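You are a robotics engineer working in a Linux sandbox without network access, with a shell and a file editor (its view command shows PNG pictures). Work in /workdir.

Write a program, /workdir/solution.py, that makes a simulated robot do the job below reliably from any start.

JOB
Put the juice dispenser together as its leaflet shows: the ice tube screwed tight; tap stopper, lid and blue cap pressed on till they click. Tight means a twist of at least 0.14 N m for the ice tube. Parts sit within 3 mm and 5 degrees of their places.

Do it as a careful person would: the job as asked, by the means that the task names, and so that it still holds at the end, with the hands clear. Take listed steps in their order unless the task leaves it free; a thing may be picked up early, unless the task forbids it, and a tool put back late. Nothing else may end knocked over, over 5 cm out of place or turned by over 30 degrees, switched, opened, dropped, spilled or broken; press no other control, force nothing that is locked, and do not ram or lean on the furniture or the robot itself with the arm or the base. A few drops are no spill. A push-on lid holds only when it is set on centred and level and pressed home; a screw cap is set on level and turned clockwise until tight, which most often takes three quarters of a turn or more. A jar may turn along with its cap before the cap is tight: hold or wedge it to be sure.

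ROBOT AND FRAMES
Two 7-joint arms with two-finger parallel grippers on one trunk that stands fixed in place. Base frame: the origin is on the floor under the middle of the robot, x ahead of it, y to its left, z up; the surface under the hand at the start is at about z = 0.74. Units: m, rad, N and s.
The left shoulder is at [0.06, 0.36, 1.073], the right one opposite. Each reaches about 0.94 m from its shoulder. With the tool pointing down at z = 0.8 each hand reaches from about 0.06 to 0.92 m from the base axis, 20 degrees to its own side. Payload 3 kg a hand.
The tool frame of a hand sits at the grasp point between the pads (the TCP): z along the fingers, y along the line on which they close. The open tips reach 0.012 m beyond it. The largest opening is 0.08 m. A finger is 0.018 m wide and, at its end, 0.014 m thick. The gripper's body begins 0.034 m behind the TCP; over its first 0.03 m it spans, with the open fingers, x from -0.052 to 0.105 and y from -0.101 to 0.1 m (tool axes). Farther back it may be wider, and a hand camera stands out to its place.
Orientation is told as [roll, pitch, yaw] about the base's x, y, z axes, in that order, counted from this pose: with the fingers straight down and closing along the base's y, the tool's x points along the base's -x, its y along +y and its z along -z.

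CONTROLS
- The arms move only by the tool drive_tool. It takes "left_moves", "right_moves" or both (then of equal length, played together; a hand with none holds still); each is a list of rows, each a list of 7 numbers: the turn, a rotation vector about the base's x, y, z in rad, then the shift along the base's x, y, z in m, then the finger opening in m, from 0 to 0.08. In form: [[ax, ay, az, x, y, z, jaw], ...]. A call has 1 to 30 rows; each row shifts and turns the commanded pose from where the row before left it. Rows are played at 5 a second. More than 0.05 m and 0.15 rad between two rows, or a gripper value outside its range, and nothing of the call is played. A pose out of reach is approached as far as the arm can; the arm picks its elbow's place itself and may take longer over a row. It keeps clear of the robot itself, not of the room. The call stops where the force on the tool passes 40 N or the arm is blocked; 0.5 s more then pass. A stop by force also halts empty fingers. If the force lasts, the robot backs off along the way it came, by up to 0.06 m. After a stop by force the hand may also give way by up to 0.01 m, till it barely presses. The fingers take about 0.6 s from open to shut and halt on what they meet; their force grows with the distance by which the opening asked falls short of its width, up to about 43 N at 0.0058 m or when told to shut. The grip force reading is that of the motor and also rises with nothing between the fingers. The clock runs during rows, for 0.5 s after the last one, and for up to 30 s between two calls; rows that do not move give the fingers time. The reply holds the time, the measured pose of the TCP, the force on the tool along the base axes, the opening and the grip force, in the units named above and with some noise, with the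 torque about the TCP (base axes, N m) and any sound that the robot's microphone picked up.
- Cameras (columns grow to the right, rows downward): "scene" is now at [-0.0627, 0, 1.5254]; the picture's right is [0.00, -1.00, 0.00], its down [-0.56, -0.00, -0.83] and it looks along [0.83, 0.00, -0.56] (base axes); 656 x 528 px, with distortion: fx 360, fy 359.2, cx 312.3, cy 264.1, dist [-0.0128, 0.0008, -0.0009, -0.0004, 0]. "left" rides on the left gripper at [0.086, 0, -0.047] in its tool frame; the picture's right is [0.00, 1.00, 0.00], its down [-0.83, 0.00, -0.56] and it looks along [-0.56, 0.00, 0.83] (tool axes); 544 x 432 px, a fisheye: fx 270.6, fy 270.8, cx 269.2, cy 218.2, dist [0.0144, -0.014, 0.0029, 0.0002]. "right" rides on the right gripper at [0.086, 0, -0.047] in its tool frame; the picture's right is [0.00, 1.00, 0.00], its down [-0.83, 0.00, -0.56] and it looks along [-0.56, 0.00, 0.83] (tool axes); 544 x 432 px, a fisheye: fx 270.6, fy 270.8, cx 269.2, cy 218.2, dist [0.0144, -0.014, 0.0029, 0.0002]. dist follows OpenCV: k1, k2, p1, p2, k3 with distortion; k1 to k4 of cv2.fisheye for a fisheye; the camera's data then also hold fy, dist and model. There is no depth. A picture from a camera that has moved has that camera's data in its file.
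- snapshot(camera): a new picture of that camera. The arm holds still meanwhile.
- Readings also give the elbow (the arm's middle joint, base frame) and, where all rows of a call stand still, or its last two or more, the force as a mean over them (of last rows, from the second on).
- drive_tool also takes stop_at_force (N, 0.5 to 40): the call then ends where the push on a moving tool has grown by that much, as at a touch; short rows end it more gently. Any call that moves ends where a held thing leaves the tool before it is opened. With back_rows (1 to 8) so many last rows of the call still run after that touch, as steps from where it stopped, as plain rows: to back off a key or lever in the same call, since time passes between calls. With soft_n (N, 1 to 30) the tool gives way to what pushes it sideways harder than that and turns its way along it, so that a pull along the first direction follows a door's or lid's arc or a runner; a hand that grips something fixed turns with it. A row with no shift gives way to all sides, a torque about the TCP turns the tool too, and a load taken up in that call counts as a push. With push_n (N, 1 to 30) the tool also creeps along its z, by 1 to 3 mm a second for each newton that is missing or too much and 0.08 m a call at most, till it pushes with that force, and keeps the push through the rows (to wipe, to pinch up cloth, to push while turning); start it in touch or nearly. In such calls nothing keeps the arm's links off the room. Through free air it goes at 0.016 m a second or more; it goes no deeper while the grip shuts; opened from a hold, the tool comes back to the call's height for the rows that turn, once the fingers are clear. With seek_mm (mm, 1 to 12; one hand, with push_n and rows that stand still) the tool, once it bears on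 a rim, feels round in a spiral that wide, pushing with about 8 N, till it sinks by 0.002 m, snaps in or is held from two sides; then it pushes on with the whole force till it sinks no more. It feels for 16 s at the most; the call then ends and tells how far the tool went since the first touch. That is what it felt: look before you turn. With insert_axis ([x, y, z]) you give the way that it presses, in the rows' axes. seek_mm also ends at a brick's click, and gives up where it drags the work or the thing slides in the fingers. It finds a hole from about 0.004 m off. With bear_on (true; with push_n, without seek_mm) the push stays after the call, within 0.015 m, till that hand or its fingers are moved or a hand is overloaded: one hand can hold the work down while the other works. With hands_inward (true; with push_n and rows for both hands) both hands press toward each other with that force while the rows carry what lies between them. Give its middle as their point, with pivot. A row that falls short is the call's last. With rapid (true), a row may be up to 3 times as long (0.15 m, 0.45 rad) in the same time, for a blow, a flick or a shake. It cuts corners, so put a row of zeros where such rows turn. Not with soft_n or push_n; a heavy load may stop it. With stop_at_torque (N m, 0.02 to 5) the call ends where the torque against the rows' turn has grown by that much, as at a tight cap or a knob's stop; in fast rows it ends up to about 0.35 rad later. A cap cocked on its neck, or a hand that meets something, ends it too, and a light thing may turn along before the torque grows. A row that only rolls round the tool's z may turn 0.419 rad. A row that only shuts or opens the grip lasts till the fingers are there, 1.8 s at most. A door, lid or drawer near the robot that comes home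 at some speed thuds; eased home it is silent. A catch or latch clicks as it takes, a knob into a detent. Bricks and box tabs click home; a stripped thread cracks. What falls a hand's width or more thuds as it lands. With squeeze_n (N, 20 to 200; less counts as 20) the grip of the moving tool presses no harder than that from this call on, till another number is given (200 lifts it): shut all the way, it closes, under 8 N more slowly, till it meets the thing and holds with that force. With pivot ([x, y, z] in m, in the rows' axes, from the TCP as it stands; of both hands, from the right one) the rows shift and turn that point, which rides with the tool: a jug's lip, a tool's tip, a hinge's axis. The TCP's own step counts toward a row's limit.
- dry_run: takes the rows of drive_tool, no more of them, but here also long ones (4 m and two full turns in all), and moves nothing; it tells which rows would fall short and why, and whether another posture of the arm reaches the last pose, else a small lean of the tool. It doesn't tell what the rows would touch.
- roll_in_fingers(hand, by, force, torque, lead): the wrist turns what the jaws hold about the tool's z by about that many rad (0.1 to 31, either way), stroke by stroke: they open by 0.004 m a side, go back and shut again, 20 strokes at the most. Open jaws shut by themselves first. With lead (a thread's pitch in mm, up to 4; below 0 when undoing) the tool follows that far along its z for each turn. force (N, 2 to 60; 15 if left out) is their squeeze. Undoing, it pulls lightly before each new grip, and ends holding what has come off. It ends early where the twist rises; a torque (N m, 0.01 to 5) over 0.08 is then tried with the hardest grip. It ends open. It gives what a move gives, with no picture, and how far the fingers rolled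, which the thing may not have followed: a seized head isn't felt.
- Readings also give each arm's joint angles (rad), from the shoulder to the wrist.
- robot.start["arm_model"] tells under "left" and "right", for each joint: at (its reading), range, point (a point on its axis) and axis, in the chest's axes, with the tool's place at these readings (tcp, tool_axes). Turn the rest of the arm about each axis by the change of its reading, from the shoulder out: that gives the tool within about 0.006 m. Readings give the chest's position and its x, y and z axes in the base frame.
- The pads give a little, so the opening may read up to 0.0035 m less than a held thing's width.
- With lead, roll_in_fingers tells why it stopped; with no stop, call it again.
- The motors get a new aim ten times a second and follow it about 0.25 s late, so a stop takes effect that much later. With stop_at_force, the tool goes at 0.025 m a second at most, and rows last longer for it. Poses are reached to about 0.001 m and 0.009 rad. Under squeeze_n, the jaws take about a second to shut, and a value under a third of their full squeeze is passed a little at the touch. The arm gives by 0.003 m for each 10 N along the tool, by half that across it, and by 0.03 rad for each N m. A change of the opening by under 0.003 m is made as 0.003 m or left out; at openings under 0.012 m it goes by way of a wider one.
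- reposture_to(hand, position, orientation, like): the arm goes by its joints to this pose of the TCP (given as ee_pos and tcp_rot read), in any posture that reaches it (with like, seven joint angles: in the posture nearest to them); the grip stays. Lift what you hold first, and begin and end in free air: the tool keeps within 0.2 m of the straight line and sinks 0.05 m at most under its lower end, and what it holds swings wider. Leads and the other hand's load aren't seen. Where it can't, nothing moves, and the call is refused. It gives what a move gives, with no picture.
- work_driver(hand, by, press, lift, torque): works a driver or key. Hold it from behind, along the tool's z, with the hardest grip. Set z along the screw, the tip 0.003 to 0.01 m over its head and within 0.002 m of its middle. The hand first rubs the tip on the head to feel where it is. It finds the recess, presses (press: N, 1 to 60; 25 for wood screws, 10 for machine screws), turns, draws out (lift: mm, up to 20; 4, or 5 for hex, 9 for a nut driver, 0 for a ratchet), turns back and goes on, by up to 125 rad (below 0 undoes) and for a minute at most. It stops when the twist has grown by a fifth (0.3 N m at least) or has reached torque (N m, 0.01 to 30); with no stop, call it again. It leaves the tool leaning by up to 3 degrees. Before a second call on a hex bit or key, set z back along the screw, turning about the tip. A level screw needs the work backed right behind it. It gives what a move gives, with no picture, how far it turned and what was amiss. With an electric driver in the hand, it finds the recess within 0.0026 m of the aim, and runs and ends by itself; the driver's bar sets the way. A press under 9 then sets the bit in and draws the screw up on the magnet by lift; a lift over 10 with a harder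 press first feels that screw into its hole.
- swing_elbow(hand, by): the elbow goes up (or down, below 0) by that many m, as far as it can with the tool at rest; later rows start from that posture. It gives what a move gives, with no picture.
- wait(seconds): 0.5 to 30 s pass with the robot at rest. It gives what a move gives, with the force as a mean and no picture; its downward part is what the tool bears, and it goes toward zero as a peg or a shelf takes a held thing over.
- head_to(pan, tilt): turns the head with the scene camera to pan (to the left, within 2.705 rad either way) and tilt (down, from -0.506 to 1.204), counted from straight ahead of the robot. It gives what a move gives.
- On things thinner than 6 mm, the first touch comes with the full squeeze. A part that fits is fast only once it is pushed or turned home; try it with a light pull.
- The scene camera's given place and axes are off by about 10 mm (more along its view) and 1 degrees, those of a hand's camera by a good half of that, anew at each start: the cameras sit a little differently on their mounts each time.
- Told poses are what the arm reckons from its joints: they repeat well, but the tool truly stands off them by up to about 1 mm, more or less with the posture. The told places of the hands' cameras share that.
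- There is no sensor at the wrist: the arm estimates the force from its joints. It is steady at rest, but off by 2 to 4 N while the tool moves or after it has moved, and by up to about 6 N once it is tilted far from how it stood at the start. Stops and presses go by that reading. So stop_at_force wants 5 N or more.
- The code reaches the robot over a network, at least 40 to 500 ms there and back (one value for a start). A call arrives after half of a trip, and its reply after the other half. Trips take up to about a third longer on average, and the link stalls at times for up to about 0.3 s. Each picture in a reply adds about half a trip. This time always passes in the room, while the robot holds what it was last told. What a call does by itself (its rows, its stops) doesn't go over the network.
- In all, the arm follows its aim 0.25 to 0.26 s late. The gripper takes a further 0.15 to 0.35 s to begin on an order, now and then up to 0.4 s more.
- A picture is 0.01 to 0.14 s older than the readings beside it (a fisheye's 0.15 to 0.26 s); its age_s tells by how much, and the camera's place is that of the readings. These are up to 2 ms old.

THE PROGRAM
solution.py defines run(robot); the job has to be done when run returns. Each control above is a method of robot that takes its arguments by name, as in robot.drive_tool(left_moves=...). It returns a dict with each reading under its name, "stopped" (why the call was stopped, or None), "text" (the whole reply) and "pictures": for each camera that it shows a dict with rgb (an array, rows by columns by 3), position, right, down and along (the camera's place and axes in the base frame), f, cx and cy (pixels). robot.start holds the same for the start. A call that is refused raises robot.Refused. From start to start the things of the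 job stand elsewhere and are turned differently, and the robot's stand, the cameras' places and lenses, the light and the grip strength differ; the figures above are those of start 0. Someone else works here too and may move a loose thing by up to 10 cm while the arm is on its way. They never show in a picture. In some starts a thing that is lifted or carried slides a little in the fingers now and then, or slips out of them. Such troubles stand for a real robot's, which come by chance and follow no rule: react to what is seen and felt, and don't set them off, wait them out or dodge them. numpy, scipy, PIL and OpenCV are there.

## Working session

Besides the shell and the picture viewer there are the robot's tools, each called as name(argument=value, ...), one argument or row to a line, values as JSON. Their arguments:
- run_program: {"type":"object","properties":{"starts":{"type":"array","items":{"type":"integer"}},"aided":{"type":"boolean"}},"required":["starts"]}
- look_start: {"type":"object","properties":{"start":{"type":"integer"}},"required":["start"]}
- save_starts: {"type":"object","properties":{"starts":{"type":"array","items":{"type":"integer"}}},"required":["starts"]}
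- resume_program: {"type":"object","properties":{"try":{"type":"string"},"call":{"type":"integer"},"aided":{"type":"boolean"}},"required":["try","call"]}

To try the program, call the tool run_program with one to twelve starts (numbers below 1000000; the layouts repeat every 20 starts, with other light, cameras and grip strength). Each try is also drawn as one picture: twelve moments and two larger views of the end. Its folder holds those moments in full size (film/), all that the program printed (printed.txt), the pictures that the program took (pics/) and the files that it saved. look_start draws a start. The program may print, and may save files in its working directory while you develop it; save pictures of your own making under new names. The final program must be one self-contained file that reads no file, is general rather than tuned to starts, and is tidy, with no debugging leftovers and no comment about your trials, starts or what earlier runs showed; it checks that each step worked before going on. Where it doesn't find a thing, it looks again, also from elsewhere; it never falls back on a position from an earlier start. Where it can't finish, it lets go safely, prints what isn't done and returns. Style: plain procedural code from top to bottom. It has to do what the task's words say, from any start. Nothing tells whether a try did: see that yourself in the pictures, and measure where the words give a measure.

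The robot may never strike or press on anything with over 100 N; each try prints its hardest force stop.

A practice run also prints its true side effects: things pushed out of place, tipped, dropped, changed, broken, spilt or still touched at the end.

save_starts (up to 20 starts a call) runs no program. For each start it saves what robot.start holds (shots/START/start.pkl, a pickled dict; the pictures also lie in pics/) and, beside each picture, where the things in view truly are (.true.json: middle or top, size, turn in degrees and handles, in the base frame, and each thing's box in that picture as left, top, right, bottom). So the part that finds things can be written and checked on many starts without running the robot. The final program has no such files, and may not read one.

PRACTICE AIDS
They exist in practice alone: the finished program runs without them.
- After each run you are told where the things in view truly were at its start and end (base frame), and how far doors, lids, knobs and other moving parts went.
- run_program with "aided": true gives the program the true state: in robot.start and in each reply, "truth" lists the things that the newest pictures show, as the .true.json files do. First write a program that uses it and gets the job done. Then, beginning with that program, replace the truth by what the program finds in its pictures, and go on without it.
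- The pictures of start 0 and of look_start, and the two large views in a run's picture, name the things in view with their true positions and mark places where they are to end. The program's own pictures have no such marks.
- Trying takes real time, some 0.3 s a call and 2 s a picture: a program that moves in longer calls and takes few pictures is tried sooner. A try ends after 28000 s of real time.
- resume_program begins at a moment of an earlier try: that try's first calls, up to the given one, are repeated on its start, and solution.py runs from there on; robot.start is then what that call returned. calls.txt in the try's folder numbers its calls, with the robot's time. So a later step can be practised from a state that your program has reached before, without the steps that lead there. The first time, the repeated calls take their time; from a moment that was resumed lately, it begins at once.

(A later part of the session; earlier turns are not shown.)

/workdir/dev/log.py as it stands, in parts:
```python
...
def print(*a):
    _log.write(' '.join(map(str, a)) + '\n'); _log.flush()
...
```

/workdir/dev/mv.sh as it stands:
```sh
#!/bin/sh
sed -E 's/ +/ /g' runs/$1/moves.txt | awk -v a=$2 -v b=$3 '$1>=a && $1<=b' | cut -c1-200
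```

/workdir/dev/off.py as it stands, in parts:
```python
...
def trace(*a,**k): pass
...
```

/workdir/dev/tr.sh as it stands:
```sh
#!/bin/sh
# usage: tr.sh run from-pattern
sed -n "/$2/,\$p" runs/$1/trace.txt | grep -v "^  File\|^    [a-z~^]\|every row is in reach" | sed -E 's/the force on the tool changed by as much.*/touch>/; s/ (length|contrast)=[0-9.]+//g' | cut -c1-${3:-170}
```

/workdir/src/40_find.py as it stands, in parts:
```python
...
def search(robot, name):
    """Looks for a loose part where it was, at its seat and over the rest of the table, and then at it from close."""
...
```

run_program(
  starts=[260,261,262,263,264,265],
  aided=true,
)

```text
start 260: the program ran to its end; ended at 267 s after 147 calls; force stops 0; side effects: none; picture: runs/036_start260/film.png
truly, at the start (base frame, m): dispenser stand middle [0.761, 0.157, 0.808], turned 82.0 degrees; drip cup middle [0.653, -0.084, 0.754], turned -92.0 degrees; drip grid middle [0.651, -0.179, 0.773], turned -92.0 degrees; dispenser tank middle [0.757, 0.46, 0.811], turned -91.0 degrees; tap stopper middle [0.721, -0.146, 0.759], turned -92.0 degrees; ice tube middle [0.818, 0.339, 0.828], turned -91.0 degrees; dispenser lid middle [0.81, -0.106, 0.759], turned -92.0 degrees; ice tube cap middle [0.768, -0.228, 0.753], turned -92.0 degrees; dispenser tank tray middle [0.735, 0.421, 0.747], turned -91.0 degrees; dispenser parts tray middle [0.74, -0.152, 0.754], turned -92.0 degrees
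truly, at the end (base frame, m): dispenser stand middle [0.664, 0.129, 0.808], turned -68.0 degrees; drip cup middle [0.608, 0.106, 0.762], turned -65.0 degrees; drip grid middle [0.609, 0.105, 0.771], turned -80.0 degrees; dispenser tank middle [0.757, 0.46, 0.811], turned -91.0 degrees; tap stopper middle [0.721, -0.146, 0.759], turned -92.0 degrees; ice tube middle [0.818, 0.339, 0.828], turned -91.0 degrees; dispenser lid middle [0.81, -0.106, 0.759], turned -92.0 degrees; ice tube cap middle [0.768, -0.228, 0.753], turned -92.0 degrees
Trouble: the grid is not seen in its place
Not done: tank, stopper, tube, lid, cap.

start 261: the program ran to its end; ended at 823 s after 282 calls; force stops 0; side effects: none; picture: runs/036_start261/film.png
truly, at the start (base frame, m): dispenser stand middle [0.493, 0.116, 0.808], turned 63.0 degrees; drip cup middle [0.406, -0.119, 0.754], turned -89.0 degrees; drip grid middle [0.41, -0.213, 0.773], turned -89.0 degrees; dispenser tank middle [0.497, 0.427, 0.811], turned -81.0 degrees; tap stopper middle [0.478, -0.177, 0.759], turned -89.0 degrees; ice tube middle [0.578, 0.318, 0.828], turned -81.0 degrees; dispenser lid middle [0.564, -0.132, 0.759], turned -89.0 degrees; ice tube cap middle [0.53, -0.256, 0.753], turned -89.0 degrees; dispenser parts tray middle [0.498, -0.181, 0.754], turned -89.0 degrees; ripe mango bottle middle [0.585, -0.56, 0.814], turned -40.0 degrees; dispenser tank tray middle [0.482, 0.384, 0.747], turned -81.0 degrees; dispenser leaflet middle [0.783, 0.066, 0.873], turned -89.0 degrees; green mango bottle middle [0.745, -0.56, 0.814], turned 10.0 degrees; green mango bottle middle [0.585, -0.645, 0.814], turned -15.0 degrees
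truly, at the end (base frame, m): dispenser stand middle [0.553, 0.102, 0.808], turned -67.0 degrees; drip cup middle [0.497, 0.078, 0.762], turned -44.0 degrees; drip grid middle [0.499, 0.083, 0.775], turned 12.0 degrees; dispenser tank middle [0.497, 0.427, 0.811], turned -81.0 degrees; tap stopper middle [0.478, -0.177, 0.759], turned -89.0 degrees; ice tube middle [0.578, 0.318, 0.828], turned -81.0 degrees; dispenser lid middle [0.564, -0.132, 0.759], turned -89.0 degrees; ice tube cap middle [0.53, -0.256, 0.753], turned -89.0 degrees; dispenser tank tray middle [0.482, 0.384, 0.747], turned -81.0 degrees; ripe mango bottle middle [0.585, -0.56, 0.814], turned -40.0 degrees; dispenser parts tray middle [0.498, -0.181, 0.754], turned -89.0 degrees; green mango bottle middle [0.585, -0.645, 0.814], turned -15.0 degrees
Trouble: the cup is not seen in its place
Trouble: the grid is not seen in its place
Trouble: the grid is out of the fingertips' reach
Trouble: the grid is out of the fingertips' reach
Trouble: the grid is out of the fingertips' reach
Trouble: the grid is out of the fingertips' reach
Trouble: the grid is out of the fingertips' reach
Trouble: the grid is out of the fingertips' reach
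Trouble: the grid is out of the fingertips' reach
Not done: grid, tank, stopper, tube, lid, cap.

start 262: the program ran to its end; ended at 338 s after 161 calls; force stops 0; side effects: none; picture: runs/036_start262/film.png
truly, at the start (base frame, m): dispenser stand middle [0.403, 0.067, 0.808], turned -60.0 degrees; drip cup middle [0.354, -0.133, 0.754], turned -90.0 degrees; drip grid middle [0.356, -0.228, 0.773], turned -90.0 degrees; dispenser tank middle [0.465, 0.379, 0.811], turned -92.0 degrees; tap stopper middle [0.424, -0.193, 0.759], turned -90.0 degrees; ice tube middle [0.523, 0.256, 0.828], turned -92.0 degrees; dispenser lid middle [0.512, -0.149, 0.759], turned -90.0 degrees; ice tube cap middle [0.474, -0.272, 0.753], turned -90.0 degrees; dispenser leaflet middle [0.743, 0.042, 0.873], turned -83.0 degrees; dispenser parts tray middle [0.444, -0.197, 0.754], turned -90.0 degrees; ripe mango bottle middle [0.535, -0.61, 0.814], turned -40.0 degrees; dispenser tank tray middle [0.441, 0.34, 0.747], turned -92.0 degrees
truly, at the end (base frame, m): dispenser stand middle [0.446, 0.065, 0.808], turned -67.0 degrees; drip cup middle [0.39, 0.04, 0.762], turned -4.0 degrees; drip grid middle [0.391, 0.039, 0.771], turned 139.0 degrees; dispenser tank middle [0.465, 0.379, 0.811], turned -92.0 degrees; tap stopper middle [0.424, -0.192, 0.759], turned -90.0 degrees; ice tube middle [0.523, 0.256, 0.828], turned -92.0 degrees; dispenser lid middle [0.512, -0.149, 0.759], turned -90.0 degrees; ice tube cap middle [0.474, -0.272, 0.753], turned -90.0 degrees; dispenser tank tray middle [0.441, 0.34, 0.747], turned -92.0 degrees; ripe mango bottle middle [0.535, -0.61, 0.814], turned -40.0 degrees; dispenser parts tray middle [0.444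, -0.197, 0.754], turned -90.0 degrees
Trouble: the stand has moved
Trouble: the grid is not seen in its place
Trouble: the right hand fell short of its aim
Trouble: the right hand fell short of its aim
Not done: tank, stopper, tube, lid, cap.

start 263: the program ran to its end; ended at 423 s after 200 calls; force stops 1, the hardest at 44 N; side effects: none; picture: runs/036_start263/film.png
truly, at the start (base frame, m): dispenser stand middle [0.58, 0.116, 0.808], turned -90.0 degrees; drip cup middle [0.447, -0.052, 0.754], turned -85.0 degrees; drip grid middle [0.457, -0.147, 0.773], turned -85.0 degrees; dispenser tank middle [0.552, 0.469, 0.811], turned -88.0 degrees; tap stopper middle [0.522, -0.106, 0.759], turned -85.0 degrees; ice tube middle [0.618, 0.351, 0.828], turned -88.0 degrees; dispenser lid middle [0.606, -0.056, 0.759], turned -85.0 degrees; ice tube cap middle [0.579, -0.181, 0.753], turned -85.0 degrees; ripe mango bottle middle [0.635, -0.51, 0.814], turned -40.0 degrees; dispenser parts tray middle [0.542, -0.109, 0.754], turned -85.0 degrees; green mango bottle middle [0.635, -0.595, 0.814], turned -15.0 degrees; green mango bottle middle [0.795, -0.51, 0.814], turned 10.0 degrees; dispenser tank tray middle [0.531, 0.428, 0.747], turned -88.0 degrees; mango milk bottle middle [0.635, -0.68, 0.814], turned 60.0 degrees; mango milk bottle middle [0.795, -0.595, 0.814], turned 35.0 degrees
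truly, at the end (base frame, m): dispenser stand middle [0.57, 0.151, 0.808], turned -70.0 degrees; drip cup middle [0.513, 0.13, 0.762], turned -27.0 degrees; drip grid middle [0.514, 0.13, 0.771], turned -22.0 degrees; dispenser tank middle [0.552, 0.469, 0.811], turned -88.0 degrees; tap stopper middle [0.522, -0.106, 0.759], turned -85.0 degrees; ice tube middle [0.618, 0.351, 0.828], turned -88.0 degrees; dispenser lid middle [0.606, -0.056, 0.759], turned -85.0 degrees; ice tube cap middle [0.579, -0.181, 0.753], turned -85.0 degrees; dispenser tank tray middle [0.531, 0.428, 0.747], turned -88.0 degrees; ripe mango bottle middle [0.635, -0.51, 0.814], turned -40.0 degrees; green mango bottle middle [0.635, -0.595, 0.814], turned -15.0 degrees
Trouble: the cup is not seen in its place
Trouble: the grid is not seen in its place
Trouble: the right hand was stopped: stopped in row 9 (right hand): the force on the tool passed its limit at 44 N (the readings are from after the stop); the commanded pose is now the measured one
Not done: tank, stopper, tube, lid, cap.

start 264: the program ran to its end; ended at 1006 s after 397 calls; force stops 0; side effects: none; picture: runs/036_start264/film.png
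truly, at the start (base frame, m): dispenser stand middle [0.445, 0.05, 0.808], turned 64.0 degrees; drip cup middle [0.403, -0.154, 0.754], turned -92.0 degrees; drip grid middle [0.403, -0.249, 0.773], turned -92.0 degrees; dispenser tank middle [0.522, 0.366, 0.811], turned -92.0 degrees; tap stopper middle [0.472, -0.216, 0.759], turned -92.0 degrees; ice tube middle [0.581, 0.244, 0.828], turned -92.0 degrees; dispenser lid middle [0.561, -0.176, 0.759], turned -92.0 degrees; ice tube cap middle [0.519, -0.298, 0.753], turned -92.0 degrees; dispenser leaflet middle [0.771, 0.14, 0.873], turned -92.0 degrees; ripe mango bottle middle [0.585, -0.61, 0.814], turned -40.0 degrees; dispenser parts tray middle [0.492, -0.222, 0.754], turned -92.0 degrees; green mango bottle middle [0.585, -0.695, 0.814], turned -15.0 degrees; green mango bottle middle [0.745, -0.61, 0.814], turned 10.0 degrees; dispenser tank tray middle [0.499, 0.327, 0.747], turned -92.0 degrees; mango milk bottle middle [0.745, -0.695, 0.814], turned 35.0 degrees; mango milk bottle middle [0.585, -0.78, 0.814], turned 60.0 degrees
truly, at the end (base frame, m): dispenser stand middle [0.454, 0.049, 0.808], turned -69.0 degrees; drip cup middle [0.398, 0.027, 0.762], turned -40.0 degrees; drip grid middle [0.395, 0.027, 0.774], turned 160.0 degrees; dispenser tank middle [0.522, 0.366, 0.811], turned -92.0 degrees; tap stopper middle [0.472, -0.216, 0.759], turned -92.0 degrees; ice tube middle [0.581, 0.244, 0.828], turned -92.0 degrees; dispenser lid middle [0.561, -0.176, 0.759], turned -92.0 degrees; ice tube cap middle [0.519, -0.298, 0.753], turned -92.0 degrees; dispenser tank tray middle [0.499, 0.327, 0.747], turned -92.0 degrees; dispenser parts tray middle [0.492, -0.222, 0.754], turned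 -92.0 degrees; ripe mango bottle middle [0.585, -0.61, 0.814], turned -40.0 degrees
f its aim
Trouble: the right hand fell short of its aim
Trouble: the right hand fell short of its aim
Trouble: the grid is not seen in its place
Trouble: the right hand fell short of its aim
Trouble: the grid is not seen in its place
Trouble: the right hand fell short of its aim
Trouble: the right hand fell short of its aim
Trouble: the right hand fell short of its aim
Trouble: the grid is not seen in its place
Trouble: the right hand fell short of its aim
Trouble: the right hand fell short of its aim
Trouble: the right hand fell short of its aim
Not done: grid, tank, stopper, tube, lid, cap.

start 265: the program ran to its end; ended at 281 s after 142 calls; force stops 0; side effects: none; picture: runs/036_start265/film.png
truly, at the start (base frame, m): dispenser stand middle [0.413, 0.262, 0.808], turned 140.0 degrees; drip cup middle [0.35, 0.055, 0.754], turned -92.0 degrees; drip grid middle [0.349, -0.04, 0.773], turned -92.0 degrees; dispenser tank middle [0.454, 0.586, 0.811], turned -96.0 degrees; tap stopper middle [0.419, -0.007, 0.759], turned -92.0 degrees; ice tube middle [0.505, 0.46, 0.828], turned -96.0 degrees; dispenser lid middle [0.508, 0.033, 0.759], turned -92.0 degrees; ice tube cap middle [0.466, -0.089, 0.753], turned -92.0 degrees; dispenser leaflet middle [0.729, 0.25, 0.873], turned -93.0 degrees; dispenser parts tray middle [0.438, -0.013, 0.754], turned -92.0 degrees; dispenser tank tray middle [0.428, 0.548, 0.747], turned -96.0 degrees; ripe mango bottle middle [0.535, -0.41, 0.814], turned -40.0 degrees; green mango bottle middle [0.695, -0.41, 0.814], turned 10.0 degrees
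truly, at the end (base frame, m): dispenser stand middle [0.458, 0.259, 0.808], turned -76.0 degrees; drip cup middle [0.399, 0.245, 0.762], turned -69.0 degrees; drip grid middle [0.4, 0.245, 0.771], turned -45.0 degrees; dispenser tank middle [0.454, 0.586, 0.811], turned -96.0 degrees; tap stopper middle [0.419, -0.007, 0.759], turned -92.0 degrees; ice tube middle [0.505, 0.46, 0.828], turned -96.0 degrees; dispenser lid middle [0.508, 0.033, 0.759], turned -92.0 degrees; ice tube cap middle [0.466, -0.089, 0.753], turned -92.0 degrees; ripe mango bottle middle [0.535, -0.41, 0.814], turned -40.0 degrees; green mango bottle middle [0.535, -0.495, 0.814], turned -15.0 degrees; dispenser tank tray middle [0.428, 0.548, 0.747], turned -96.0 degrees; mango milk bottle middle [0.535, -0.58, 0.814], turned 60.0 degrees; green mango bottle middle [0.695, -0.41, 0.814], turned 10.0 degrees; mango milk bottle middle [0.695, -0.495, 0.814], turned 35.0 degrees
Trouble: the left hand fell short of its aim
Trouble: the grid is not seen in its place
Not done: tank, stopper, tube, lid, cap.
```

```bash
cd /workdir && for s in 262 263 264 265; do echo "#### $s"; sh dev/tr.sh 036_start$s "= cup" 190 | grep -v "is_there\|^\[view\|END\|grip \|shut" | head -34; done
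```

```text
#### 262
  ===== cup 
  PLAN {'cup': 'off', 'grid': 'off', 'stop': 'tank', 'done': 1}
    <call 52 drive_tool t=100.8: stopped in row 3 (left hand): touch>
  found stand ERR(-0.3 -0.3 0.6) yaw -0.0 score=1.26 share=0.77
  grasp  how=(-62.2 33.0 9.0) room=7.78 reach=-356.68
  LAB bias (7.6 2.6 0.0)
  found stand ERR(141.4 -15.6 1.2) yaw 44.6 score=0.30 share=0.51
  found stand ERR(-0.2 -0.4 0.2) yaw 0.3 score=0.94 share=0.71
Trouble: the stand has moved
    <call 96 drive_tool t=179.6: stopped in row 7 (right hand): touch>
  lowered  touched=True proud=(-0.0 -0.1 0.5) heard=[]
  seat  off=(-0.6 -0.8 0.4) turn=(-0.2 0.6 0.0)
  ===== grid 
  grasp  how=(154.1 33.0 3.5) room=13.54 reach=-362.78
  LAB bias (-4.7 6.0 0.0)
    <call 122 drive_tool t=225.7: stopped in row 5 (right hand): touch>
  lowered  touched=True proud=(-5.3 5.8 6.1) heard=[]
  seat  off=(-6.0 4.8 3.9) turn=(9.5 11.0 0.0)
Trouble: the grid is not seen in its place
    <call 133 drive_tool t=239.8: right hand out of reach, approached as far as the arm can: row 4 (row 4: joint 5, 6 at its end (1 is at the shoulder); short by 0.033 m and 0.052 rad)>
    <call 134 drive_tool t=240.8: right hand out of reach, approached as far as the arm can: row 1 (row 1: joint 5, 6 at its end (1 is at the shoulder); short by 0.037 m and 0.07 rad)>
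Trouble: the right hand fell short of its aim
    <call 135 drive_tool t=241.8: right hand out of reach, approached as far as the arm can: row 1 (row 1: joint 5, 6 at its end (1 is at the shoulder); short by 0.039 m and 0.0 rad)>
    <call 136 drive_tool t=242.8: right hand out of reach, approached as far as the arm can: row 1 (row 1: joint 5, 6 at its end (1 is at the shoulder); short by 0.038 m and 0.0 rad)>
Trouble: the right hand fell short of its aim
  resting grid ERR(-0.4 -0.3 0.2) tilt 13.9/15 share=0.81 lean=13.88
    <call 151 drive_tool t=319.9: stopped in row 16 (right hand): touch>
  seat  off=(1.0 -1.9 -0.1) turn=(0.5 -0.6 0.0)
  ===== tank 
Not done: tank, stopper, tube, lid, cap.
#### 263
  ===== cup 
  PLAN {'cup': 'off', 'grid': 'off', 'stop': 'tank', 'done': 1}
    <call 52 drive_tool t=88.6: stopped in row 4 (left hand): touch>
  grasp  how=(-1.6 33.0 9.0) room=5.55 reach=-347.95
  LAB bias (-0.6 -7.3 0.0)
    <call 78 drive_tool t=120.6: stopped in row 4 (right hand): touch>
  lowered  touched=True proud=(-0.6 -6.9 5.6) heard=[]
  seat  off=(0.7 -6.6 3.1) turn=(-7.2 -2.7 -0.1)
Trouble: the cup is not seen in its place
  resting cup ERR(1.2 -0.2 -0.3) tilt 7.3/7 share=0.85 lean=7.30
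  grasp  how=(-16.1 33.0 9.0) room=5.25 reach=-138.77
    <call 122 drive_tool t=231.9: stopped in row 8 (right hand): touch>
  lowered  touched=True proud=(0.4 0.6 -0.5) heard=[]
  seat  off=(1.1 0.1 -0.7) turn=(-0.2 -0.4 -0.0)
  ===== grid 
  grasp  how=(-41.9 33.0 3.5) room=15.72 reach=-342.99
  LAB bias (-3.0 3.6 0.0)
    <call 145 drive_tool t=258.4: stopped in row 6 (right hand): touch>
  lowered  touched=True proud=(-2.9 4.1 4.6) heard=[]
  seat  off=(-2.1 3.7 1.7) turn=(7.3 4.1 -0.0)
Trouble: the grid is not seen in its place
  resting grid ERR(0.3 -0.7 -0.3) tilt 8.8/9 share=0.85 lean=8.80
    <call 169 drive_tool t=331.9: stopped in row 9 (right hand): the force on the tool passed its limit at 44 N (the readings are from after the stop); the commanded pose is now the measured
Trouble: the right hand was stopped: stopped in row 9 (right hand): the force on the tool passed its limit at 44 N (the readings are from after the stop); the commanded pose is now the measu
  resting grid ERR(0.3 -0.4 0.3) tilt 8.6/9 share=0.87 lean=8.64
    <call 190 drive_tool t=406.1: stopped in row 15 (right hand): touch>
  seat  off=(1.9 -1.0 -1.1) turn=(0.1 -0.9 0.0)
  ===== tank 
Not done: tank, stopper, tube, lid, cap.
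#### 264
  ===== cup 
  PLAN {'cup': 'off', 'grid': 'off', 'stop': 'tank', 'done': 1}
    <call 52 drive_tool t=103.0: stopped in row 3 (left hand): touch>
  found stand ERR(-1.3 0.1 0.8) yaw 0.3 score=1.30 share=0.79
  grasp  how=(-59.0 33.0 9.0) room=8.49 reach=-347.73
  LAB bias (8.0 -0.5 0.0)
    <call 77 drive_tool t=143.3: stopped in row 4 (right hand): touch>
  lowered  touched=True proud=(8.2 -0.6 7.5) heard=[]
  seat  off=(11.3 2.1 -7.3) turn=(-2.5 4.3 0.0)
Trouble: the cup is not seen in its place
  resting cup ERR(0.3 -1.2 0.8) tilt 10.8/10 share=0.89 lean=10.75
  grasp  how=(51.1 33.0 12.0) room=7.78 reach=-377.85
    <call 120 drive_tool t=254.0: stopped in row 7 (right hand): touch>
  lowered  touched=True proud=(-0.3 0.8 0.7) heard=[]
  seat  off=(0.3 0.6 0.2) turn=(0.2 0.1 0.0)
  ===== grid 
  grasp  how=(127.9 33.0 3.5) room=16.74 reach=-357.12
  LAB bias (-4.5 -1.8 0.0)
    <call 145 drive_tool t=294.6: stopped in row 6 (right hand): touch>
  lowered  touched=True proud=(-4.8 -1.2 3.6) heard=[]
  seat  off=(-6.8 -1.9 3.4) turn=(-2.8 8.7 0.0)
Trouble: the grid is not seen in its place
    <call 156 drive_tool t=308.1: right hand out of reach, approached as far as the arm can: row 4 (row 4: joint 5, 6 at its end (1 is at the shoulder); short by 0.029 m and 0.052 rad)>
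    <call 157 drive_tool t=309.0: right hand out of reach, approached as far as the arm can: row 1 (row 1: joint 5, 6 at its end (1 is at the shoulder); short by 0.035 m and 0.07 rad)>
Trouble: the right hand fell short of its aim
    <call 158 drive_tool t=309.9: right hand out of reach, approached as far as the arm can: row 1 (row 1: joint 5, 6 at its end (1 is at the shoulder); short by 0.038 m and 0.0 rad)>
    <call 159 drive_tool t=310.7: right hand out of reach, approached as far as the arm can: row 1 (row 1: joint 5, 6 at its end (1 is at the shoulder); short by 0.037 m and 0.0 rad)>
Trouble: the right hand fell short of its aim
  resting grid ERR(-0.2 -1.3 0.8) tilt 9.2/10 share=0.81 lean=9.22
    <call 174 drive_tool t=382.9: stopped in row 13 (right hand): touch>
  seat  off=(-3.5 -0.1 2.7) turn=(-0.5 7.2 0.0)
Trouble: the grid is not seen in its place
    <call 186 drive_tool t=398.4: right hand out of reach, approached as far as the arm can: row 1 (row 1: joint 1 at its end (1 is at the shoulder); short by 0.005 m and 0.0 rad)>
    <call 187 drive_tool t=399.4: right hand out of reach, approached as far as the arm can: row 1 (row 1: joint 1 at its end (1 is at the shoulder); short by 0.028 m and 0.0 rad)>
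#### 265
  ===== cup 
  PLAN {'grid': 'off', 'stop': 'tank', 'done': 1}
    <call 54 drive_tool t=103.8: stopped in row 3 (left hand): touch>
  grasp  how=(-5.0 33.0 9.0) room=6.45 reach=-306.53
    <call 79 drive_tool t=141.0: stopped in row 7 (right hand): touch>
  lowered  touched=True proud=(0.0 0.9 0.7) heard=[]
  seat  off=(-0.5 -0.8 0.6) turn=(-0.2 -0.1 0.0)
  ===== grid 
  grasp  how=(-32.3 33.0 3.5) room=22.96 reach=-343.87
  LAB bias (-5.1 -0.9 0.0)
    <call 104 drive_tool t=179.3: stopped in row 6 (right hand): touch>
  lowered  touched=True proud=(-5.0 -0.3 3.4) heard=[]
  seat  off=(-6.5 -0.8 3.3) turn=(-1.4 7.6 0.1)
Trouble: the grid is not seen in its place
  resting grid ERR(0.7 -0.7 1.8) tilt 7.7/8 share=0.85 lean=7.67
    <call 132 drive_tool t=265.8: stopped in row 15 (right hand): touch>
  seat  off=(1.3 0.0 0.0) turn=(0.0 -0.8 0.0)
  ===== tank 
Not done: tank, stopper, tube, lid, cap.
```

```bash
cd /workdir && sh dev/mv.sh 036_start263 160 190 | cut -c1-170; echo; sh dev/mv.sh 036_start262 100 140 | cut -c1-170; echo;  sh dev/mv.sh 036_start264 170 180 | cut -c1-170; sh dev/tr.sh 036_start265 "view 0 " 200 | grep -B3 -A3 "left hand fell"
```

```text
160 drive r t=275.9 (491.6 92.9 980.9) rot(-0.3 4.9 60.3) open 73.0 grip 0 F(-1.7 2.1 2.1) M[-0.23 -0.27 0. ] q[ 1.12 0.38 -0.34 1.8 0.11 1.07 -0.31] {}
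163 drive r t=304.8 (528.9 131.4 908.1) rot(0.0 14.9 -10.1) open 73.0 grip 0 F(-2.5 -0.2 2.8) M[ 0.04 -0.45 -0.09] q[ 1.07 0.7 -0.4 1.49 0.49 1.2 0.68] {}
166 drive r t=308.9 (512.1 137.8 909.2) rot(-0.2 5.3 59.8) open 73.0 grip 0 F(-0.2 -0.3 0.1) M[ 0.05 -0.14 -0.07] q[ 1.07 0.62 -0.28 1.61 0.16 1.03 -0.3 ] {}
169 drive r t=331.9 (512.4 146.3 884.1) rot(-2.3 -24.9 39.0) open 40.7 grip 0 F(-2.3 2.4 0.9) M[-0.24 -0.2 -0.08] q[ 1.27 0.57 -0.41 2.01 0.3 0.2 0.01] {}
171 drive r t=334.4 (512.3 146.3 884.1) rot(-2.1 -24.8 38.9) open 59.7 grip 0 F(-2.1 0.7 -1.1) M[-0.11 -0.2 -0.03] q[ 1.27 0.57 -0.41 2.01 0.3 0.2 0.01] {}
172 drive r t=335.3 (512.0 146.3 908.5) rot(-2.1 -24.8 38.9) open 59.7 grip 0 F(-2.2 2.2 -2.0) M[-0.08 -0.34 0.03] q[ 1.3 0.52 -0.44 2.02 0.27 0.25 0.03] {}
173 drive r t=336.1 (491.5 132.8 914.3) rot(-2.1 -24.8 39.0) open 59.7 grip 0 F(-1.1 1.2 -1.3) M[-0.13 -0.13 0.14] q[ 1.35 0.46 -0.48 2.11 0.25 0.21 0.06] {}
174 drive r t=337.1 (492.0 131.8 964.2) rot(-2.1 -24.7 38.9) open 59.7 grip 0 F(-1.3 0.3 0.6) M[-0.19 -0.08 0.07] q[ 1.42 0.36 -0.56 2.11 0.16 0.32 0.11] {}
175 drive r t=337.9 (491.9 131.4 979.6) rot(-2.0 -24.8 38.9) open 59.7 grip 0 F(-2.1 1.8 0.6) M[-0.27 -0.17 0. ] q[ 1.44 0.33 -0.58 2.1 0.13 0.35 0.13] {}
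176 drive r t=340.9 (496.2 138.0 980.3) rot(-0.2 15.2 -10.4) open 59.7 grip 0 F(-1.9 1.5 0.6) M[-0.17 -0.39 0.02] q[ 1.24 0.6 -0.57 1.53 0.53 1.32 0.71] {}
179 drive r t=344.9 (489.0 96.0 980.0) rot(0.0 4.9 60.3) open 59.7 grip 0 F(0.0 0.5 0.5) M[-0.06 -0.02 -0.13] q[ 1.24 0.41 -0.48 1.79 0.18 1.08 -0.35] {}
182 drive r t=374.0 (529.9 131.2 916.9) rot(0.1 15.0 -10.2) open 59.7 grip 0 F(-3.0 0.5 0.9) M[ 0.04 -0.36 -0.05] q[ 1.15 0.73 -0.52 1.48 0.58 1.25 0.64] {}
185 drive r t=378.1 (513.2 137.6 909.4) rot(0.0 5.1 59.9) open 59.7 grip 0 F(-1.4 0.7 1.9) M[-0.11 -0.27 0.1 ] q[ 1.2 0.65 -0.44 1.61 0.28 1.04 -0.37] {}
188 drive r t=401.0 (499.8 155.9 843.8) rot(0.1 -33.0 30.3) open 0.0 grip 29 F(-2.4 0.4 -0.3) M[-0.02 -0.23 0.08] q[ 1.39 0.71 -0.44 2.02 0.57 -0.04 0.01] {}
189 drive r t=402.5 (498.8 156.3 828.9) rot(0.1 -33.0 29.8) open 0.0 grip 29 F(-2.1 0.7 1.2) M[-0.03 -0.14 0.11] q[ 1.38 0.74 -0.42 2. 0.58 -0.06 0.02] {}
190 drive r t=406.1 (498.1 155.8 792.3) rot(0.0 -33.1 30.2) open 0.0 grip 29 F(-1.9 0.3 1.0) M[-0.14 -0.14 0.1 ] q[ 1.3 0.82 -0.34 1.97 0.57 -0.12 0.01] {'stop_at_force':

100 drive r t=184.2 (361.2 28.0 855.8) rot(0.0 -32.5 23.4) open 73.1 grip 0 F(-1.9 -0.5 -1.9) M[ 0.05 0.03 -0.15] q[-0.44 0.7 1.29 2.51 -1.93 0.81 1.93] {}
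103 drive r t=189.2 (399.4 -379.8 1100.3) rot(0.1 -0.4 0.1) open 73.1 grip 0 F(0.4 0.5 1.3) M[-0.18 0.1 0.03] q[-1.97 1.25 2.26 2.55 -0.83 1.64 0.73] {}
104 repos r t=194.8 (400.0 -380.5 1100.2) rot(0.2 -0.1 0.0) open 73.1 grip 0 F(0.3 -0.5 0.0) M[ 0.09 0.12 -0.05] q[-0.09 -0.68 0.03 2.62 0.02 1.2 -0.08] {'position': [0.4
106 drive r t=201.2 (356.0 -226.4 855.2) rot(0.0 -32.9 153.8) open 73.1 grip 0 F(0.2 0.9 1.5) M[-0.45 0.03 0.24] q[ 1.18 0.06 -0.9 2.66 0.51 0.97 -2.83] {}
107 drive r t=202.2 (355.8 -228.0 857.2) rot(0.0 -32.9 154.2) open 73.1 grip 0 F(0.8 1.2 1.4) M[-0.35 0.03 0.22] q[ 1.17 0.05 -0.91 2.66 0.49 0.97 -2.82] {}
110 drive r t=205.3 (355.7 -226.6 822.5) rot(0.0 -32.9 154.2) open 73.1 grip 0 F(1.2 0.4 2.0) M[-0.26 0.01 0.38] q[ 1.14 0.22 -0.83 2.63 0.67 0.95 -2.97] {}
111 drive r t=207.7 (355.9 -228.1 786.6) rot(-0.5 -33.1 154.4) open 73.1 grip 0 F(0.6 0.0 2.6) M[-0.31 0.09 0.06] q[ 1.09 0.37 -0.75 2.6 0.84 0.94 -3.11] {'stop_at_force'
112 drive r t=209.7 (355.8 -228.1 786.1) rot(-0.6 -33.1 154.4) open 56.8 grip 17 F(-0.1 0.0 1.9) M[-0.26 -0.01 0.17] q[ 1.09 0.37 -0.75 2.6 0.84 0.94 -3.11] {'squeeze_n':
113 drive r t=210.9 (355.5 -227.7 820.9) rot(-0.5 -33.1 154.5) open 56.8 grip 17 F(-0.5 -0.1 0.5) M[-0.28 -0.15 0.22] q[ 1.13 0.22 -0.83 2.63 0.69 0.95 -2.99] {}
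114 drive r t=215.3 (334.1 23.5 849.8) rot(0.0 -33.2 23.3) open 56.8 grip 17 F(-0.8 -2.3 -1.2) M[0.15 0.1 0.1 ] q[ 2. 0.56 -0.85 2.24 2.88 -0.13 -1.98] {}
117 drive r t=219.0 (355.4 34.1 800.4) rot(-1.0 -32.7 23.7) open 56.8 grip 18 F(-1.9 -1.8 -0.2) M[-0.1 0.03 -0.06] q[ 1.89 0.72 -0.71 2.18 2.61 -0.06 -1.63] {}
118 drive r t=221.1 (386.2 47.2 801.2) rot(-0.9 -32.6 23.6) open 56.8 grip 18 F(-2.6 -1.1 -0.9) M[ 0.15 -0.04 -0.02] q[ 1.75 0.72 -0.63 2.09 2.53 -0.09 -1.62] {'stop_at_f
121 drive r t=224.0 (383.8 46.2 793.4) rot(-0.7 -32.2 24.0) open 56.8 grip 18 F(-2.1 -0.3 0.0) M[ 0.1 -0.09 -0.05] q[ 1.75 0.73 -0.63 2.1 2.53 -0.07 -1.62] {}
122 drive r t=225.7 (384.0 46.0 789.9) rot(-0.7 -32.2 24.0) open 56.8 grip 18 F(-1.5 -0.2 0.1) M[ 0.07 -0.13 0.03] q[ 1.75 0.74 -0.63 2.1 2.52 -0.06 -1.61] {'stop_at_forc
123 drive r t=227.1 (384.1 45.9 789.9) rot(-0.7 -32.2 24.0) open 72.9 grip 0 F(-1.3 -0.3 -0.4) M[ 0.07 -0.15 0.05] q[ 1.75 0.74 -0.63 2.1 2.52 -0.06 -1.61] {}
124 drive r t=228.0 (383.7 46.5 815.2) rot(-0.7 -32.2 24.1) open 72.9 grip 0 F(0.0 -1.6 -0.9) M[ 0.27 0.23 -0.14] q[ 1.74 0.66 -0.61 2.12 2.48 -0.11 -1.61] {}
125 drive r t=229.0 (355.2 32.7 820.1) rot(-0.9 -32.1 23.8) open 72.9 grip 0 F(-1.6 -1.6 -0.7) M[-0.03 0.01 0. ] q[ 1.88 0.64 -0.7 2.2 2.52 -0.1 -1.59] {}
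126 drive r t=230.2 (354.2 33.6 870.2) rot(-0.5 -32.2 24.2) open 72.9 grip 0 F(-1.3 -1.2 -1.1) M[ 0.17 0.05 -0.1 ] q[ 1.86 0.48 -0.68 2.23 2.44 -0.2 -1.6 ] {}
130 drive r t=235.1 (354.8 33.8 894.8) rot(-0.5 -32.2 24.2) open 72.9 grip 0 F(-1.6 -1.2 -1.0) M[0.11 0.11 0.12] q[ 1.81 0.4 -0.64 2.23 2.41 -0.27 -1.62] {}
131 drive r t=236.0 (325.5 21.1 899.2) rot(-0.4 -32.3 24.1) open 72.9 grip 0 F(0.6 -1.4 -0.1) M[ 0.13 0.14 -0.07] q[ 2.03 0.37 -0.78 2.32 2.38 -0.26 -1.52] {}
132 drive r t=237.2 (323.8 21.6 950.8) rot(-0.5 -32.2 24.2) open 72.9 grip 0 F(-2.2 1.2 -0.4) M[ 0.06 -0.18 -0.07] q[ 1.94 0.21 -0.7 2.3 2.37 -0.42 -1.61] {}
133 drive r t=239.8 (349.1 -110.0 996.0) rot(-0.6 -22.1 16.2) open 72.9 grip 0 F(-0.8 -0.8 0.9) M[ 0.19 0.08 -0.02] q[ 0.34 -0.12 0.54 2.38 2.84 -0.57 -2.31] {}
134 drive r t=240.8 (349.6 -115.2 996.7) rot(-0.3 -21.9 15.8) open 72.9 grip 0 F(-0.8 -0.9 0.4) M[-0.12 0.07 -0.09] q[ 0.36 -0.13 0.49 2.38 2.86 -0.57 -2.34] {}
135 drive r t=241.8 (349.9 -115.5 999.5) rot(-0.2 -21.9 15.7) open 72.9 grip 0 F(-0.5 -0.9 0.0) M[-0.05 0.04 -0.04] q[ 0.36 -0.13 0.49 2.38 2.87 -0.58 -2.35] {}
136 drive r t=242.8 (349.8 -115.3 1002.1) rot(0.1 -22.5 16.1) open 72.9 grip 0 F(-1.6 -1.4 -0.4) M[ 0.09 -0.02 -0.02] q[ 0.39 -0.14 0.46 2.39 2.88 -0.57 -2.37] {}
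137 repos r t=247.5 (399.6 -380.0 1099.8) rot(0.0 -0.2 0.0) open 72.9 grip 0 F(0.6 -0.7 -0.2) M[ 0.04 0.05 -0.03] q[-0.09 -0.69 0.03 2.63 0.02 1.19 -0.08] {'position': [0
138 drive r t=251.1 (377.7 41.9 980.6) rot(0.2 15.2 -9.8) open 72.9 grip 0 F(-0.3 0.2 1.4) M[-0.24 -0.05 0.07] q[0.22 0.1 0.62 2.2 0.2 1.01 0.9 ] {}

170 drive r t=358.0 (392.9 28.9 909.1) rot(-0.3 5.1 59.9) open 72.7 grip 0 F(1.3 0.6 -0.8) M[-0.06 0.26 -0.05] q[ 0.2 0.23 0.67 2.28 -0.23 0.78 -0.01] {}
173 drive r t=379.8 (369.4 19.7 828.7) rot(0.3 -33.1 11.3) open 7.4 grip 0 F(0.7 -0.7 0.1) M[0.1 0.06 0. ] q[ 2.02 0.61 -0.97 2.64 -0.05 -0.2 1.08] {}
174 drive r t=382.9 (368.8 18.8 799.0) rot(-0.1 -33.1 11.6) open 0.0 grip 0 F(0.5 0.2 -0.4) M[ 0.15 0.09 -0.01] q[ 1.94 0.69 -0.87 2.61 -0.04 -0.26 1.11] {'stop_at_force'
175 drive r t=386.0 (376.8 23.6 797.4) rot(0.2 -33.1 11.6) open 0.0 grip 0 F(-2.7 -1.0 6.5) M[0.18 0.22 0.15] q[ 1.9 0.7 -0.86 2.58 -0.05 -0.26 1.1 ] {'push_n': 6, 'inser
176 drive r t=386.8 (378.6 22.5 821.1) rot(0.0 -33.1 11.6) open 0.0 grip 0 F(0.1 -0.8 -2.6) M[0.08 0.08 0.11] q[ 1.96 0.63 -0.93 2.61 -0.05 -0.21 1.07] {}
177 drive r t=387.7 (376.6 23.7 821.9) rot(0.0 -33.1 12.1) open 0.0 grip 0 F(1.0 -0.4 -0.8) M[0.05 0.28 0.1 ] q[ 1.97 0.63 -0.93 2.61 -0.05 -0.21 1.06] {}
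178 drive r t=389.3 (345.0 18.4 827.6) rot(0.6 -33.2 11.3) open 0.0 grip 0 F(1.5 1.0 -2.0) M[-0.01 0.23 -0.08] q[ 2.12 0.61 -0.99 2.68 0.01 -0.21 1.08] {}
179 drive r t=390.4 (344.5 16.5 877.8) rot(0.0 -33.1 11.7) open 0.0 grip 0 F(0.3 -0.1 -1.7) M[0.14 0.03 0.06] q[ 2.37 0.51 -1.26 2.72 0.03 -0.08 1. ] {}
[view 0 scene t=9 call 7]
    <call 8 drive_tool t=12.4: left hand out of reach, approached as far as the arm can: row 9 (row 9: joint 2, 4 at its end (1 is at the shoulder); short by 0.017 m and 0.035 rad)>
    <call 9 drive_tool t=13.3: left hand out of reach, approached as far as the arm can: row 1 (row 1: joint 2, 4 at its end (1 is at the shoulder); short by 0.016 m and 0.035 rad)>
Trouble: the left hand fell short of its aim
[view 1 left t=16 call 12]
[view 2 left t=20 call 15]
[view 3 left t=25 call 18]
```

```bash
cd /workdir && python3 - <<'EOF'
import glob,re,numpy as np
res={}
for f in sorted(glob.glob('runs/03[2-6]_*/trace.txt')):
    L=open(f).read().split('\n'); name=None
    for i,l in enumerate(L):
        m=re.match(r'  ===== (\w+)',l)
        if m: name=m[1]
        if l.startswith('  grip ') and L[i+1].startswith('  is_there'):
            hover=any(x.startswith('  lowered') for x in L[i+2:i+5]) and not any(x.startswith('  grip') for x in L[i+2:i+5])
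            s=float(re.search(r'share=([\d.]+)',L[i+1])[1]); e=np.linalg.norm([float(x) for x in re.search(r'ERR\((.*?)\)',L[i+1])[1].split()[:2]]) if 'ERR' in L[i+1] else 0
            res.setdefault((name,L[i+1].split()[1]),[]).append((s,round(e,1),f[5:17]))
for k,r in res.items(): r.sort(); print(k,len(r),r[:6],'median',r[len(r)//2][0])
EOF
sh dev/tr.sh 036_start262 "= cup" 190 | head -24
```

```text
('cup', 'stand') 93 [(0.47, np.float64(1.3), '036_start262'), (0.48, np.float64(4.2), '035_start262'), (0.56, np.float64(1.0), '034_start241'), (0.56, np.float64(1.5), '032_start225'), (0.56, np.float64(1.8), '035_start262'), (0.56, np.float64(2.1), '035_start261')] median 0.69
('grid', 'stand') 71 [(0.55, np.float64(0.9), '034_start241'), (0.57, np.float64(2.1), '032_start228'), (0.58, np.float64(1.7), '032_start225'), (0.59, np.float64(1.2), '033_start232'), (0.6, np.float64(1.8), '033_start240'), (0.61, np.float64(1.3), '036_start265')] median 0.71
('tank', 'stand') 43 [(0.55, np.float64(0.4), '033_start240'), (0.56, np.float64(0.1), '034_start241'), (0.57, np.float64(0.6), '033_start240'), (0.58, np.float64(0.7), '032_start220'), (0.59, np.float64(0.4), '034_start241'), (0.61, np.float64(0.9), '033_start239')] median 0.69
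('stopper', 'stand') 40 [(0.63, np.float64(0.9), '033_start232'), (0.63, np.float64(1.7), '032_start225'), (0.64, np.float64(1.3), '032_start225'), (0.65, np.float64(0.9), '033_start232'), (0.65, np.float64(1.4), '032_start228'), (0.66, np.float64(1.4), '032_start220')] median 0.72
('tube', 'tank') 42 [(0.75, np.float64(0.9), '032_start223'), (0.79, np.float64(0.8), '034_start241'), (0.79, np.float64(0.9), '032_start228'), (0.81, np.float64(0.4), '032_start227'), (0.81, np.float64(0.5), '032_start221'), (0.82, np.float64(1.1), '032_start223')] median 0.85
('lid', 'tank') 40 [(0.72, np.float64(2.2), '032_start228'), (0.74, np.float64(1.1), '032_start230'), (0.74, np.float64(1.5), '032_start225'), (0.74, np.float64(3.1), '032_start228'), (0.76, np.float64(0.7), '034_start241'), (0.77, np.float64(0.7), '033_start232')] median 0.84
('cap', 'lid') 40 [(0.69, np.float64(1.8), '032_start228'), (0.71, np.float64(0.5), '032_start225'), (0.72, np.float64(1.1), '033_start232'), (0.73, np.float64(0.7), '032_start225'), (0.74, np.float64(1.1), '033_start232'), (0.74, np.float64(1.3), '032_start228')] median 0.8
  ===== cup 
  PLAN {'cup': 'off', 'grid': 'off', 'stop': 'tank', 'done': 1}
[view 11 left t=89 call 47]
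  is_there stand ERR(0.2 0.1 0.6) yaw -0.1 share=0.82
    <call 52 drive_tool t=100.8: stopped in row 3 (left hand): touch>
[view 12 left t=111 call 58]
  is_there stand ERR(20.3 7.4 0.7) yaw -3.2 share=0.26
  found stand ERR(-0.3 -0.3 0.6) yaw -0.0 score=1.26 share=0.77
  is_there stand ERR(-0.3 -0.3 0.6) yaw -0.0 share=0.77
  grasp  how=(-62.2 33.0 9.0) room=7.78 reach=-356.68
[view 13 right t=122 call 64]
  is_there cup ERR(-1.0 -0.1 0.9) share=0.83
  shut  opening=57.00
  LAB bias (7.6 2.6 0.0)
[view 14 right t=134 call 71]
  grip cup ERR(0.9 0.2 1.6) tilt 0.4/0 share=0.84 shift=(-0.3 -1.2 -0.5) turn=(0.2 0.1 0.2)
  is_there stand ERR(0.9 0.4 1.1) yaw 0.4 share=0.74
[view 15 right t=140 call 75]
  grip cup ERR(0.2 -0.1 2.7) tilt 0.5/0 share=0.85 shift=(0.2 0.1 -0.3) turn=(-0.0 -0.3 -0.0)
  is_there stand ERR(0.9 1.0 1.9) yaw 0.2 share=0.47
  found stand ERR(141.4 -15.6 1.2) yaw 44.6 score=0.30 share=0.51
  is_there stand ERR(141.4 -15.6 1.2) yaw 44.6 share=0.51
[view 16 right t=152 call 82]
[view 17 right t=156 call 85]
```

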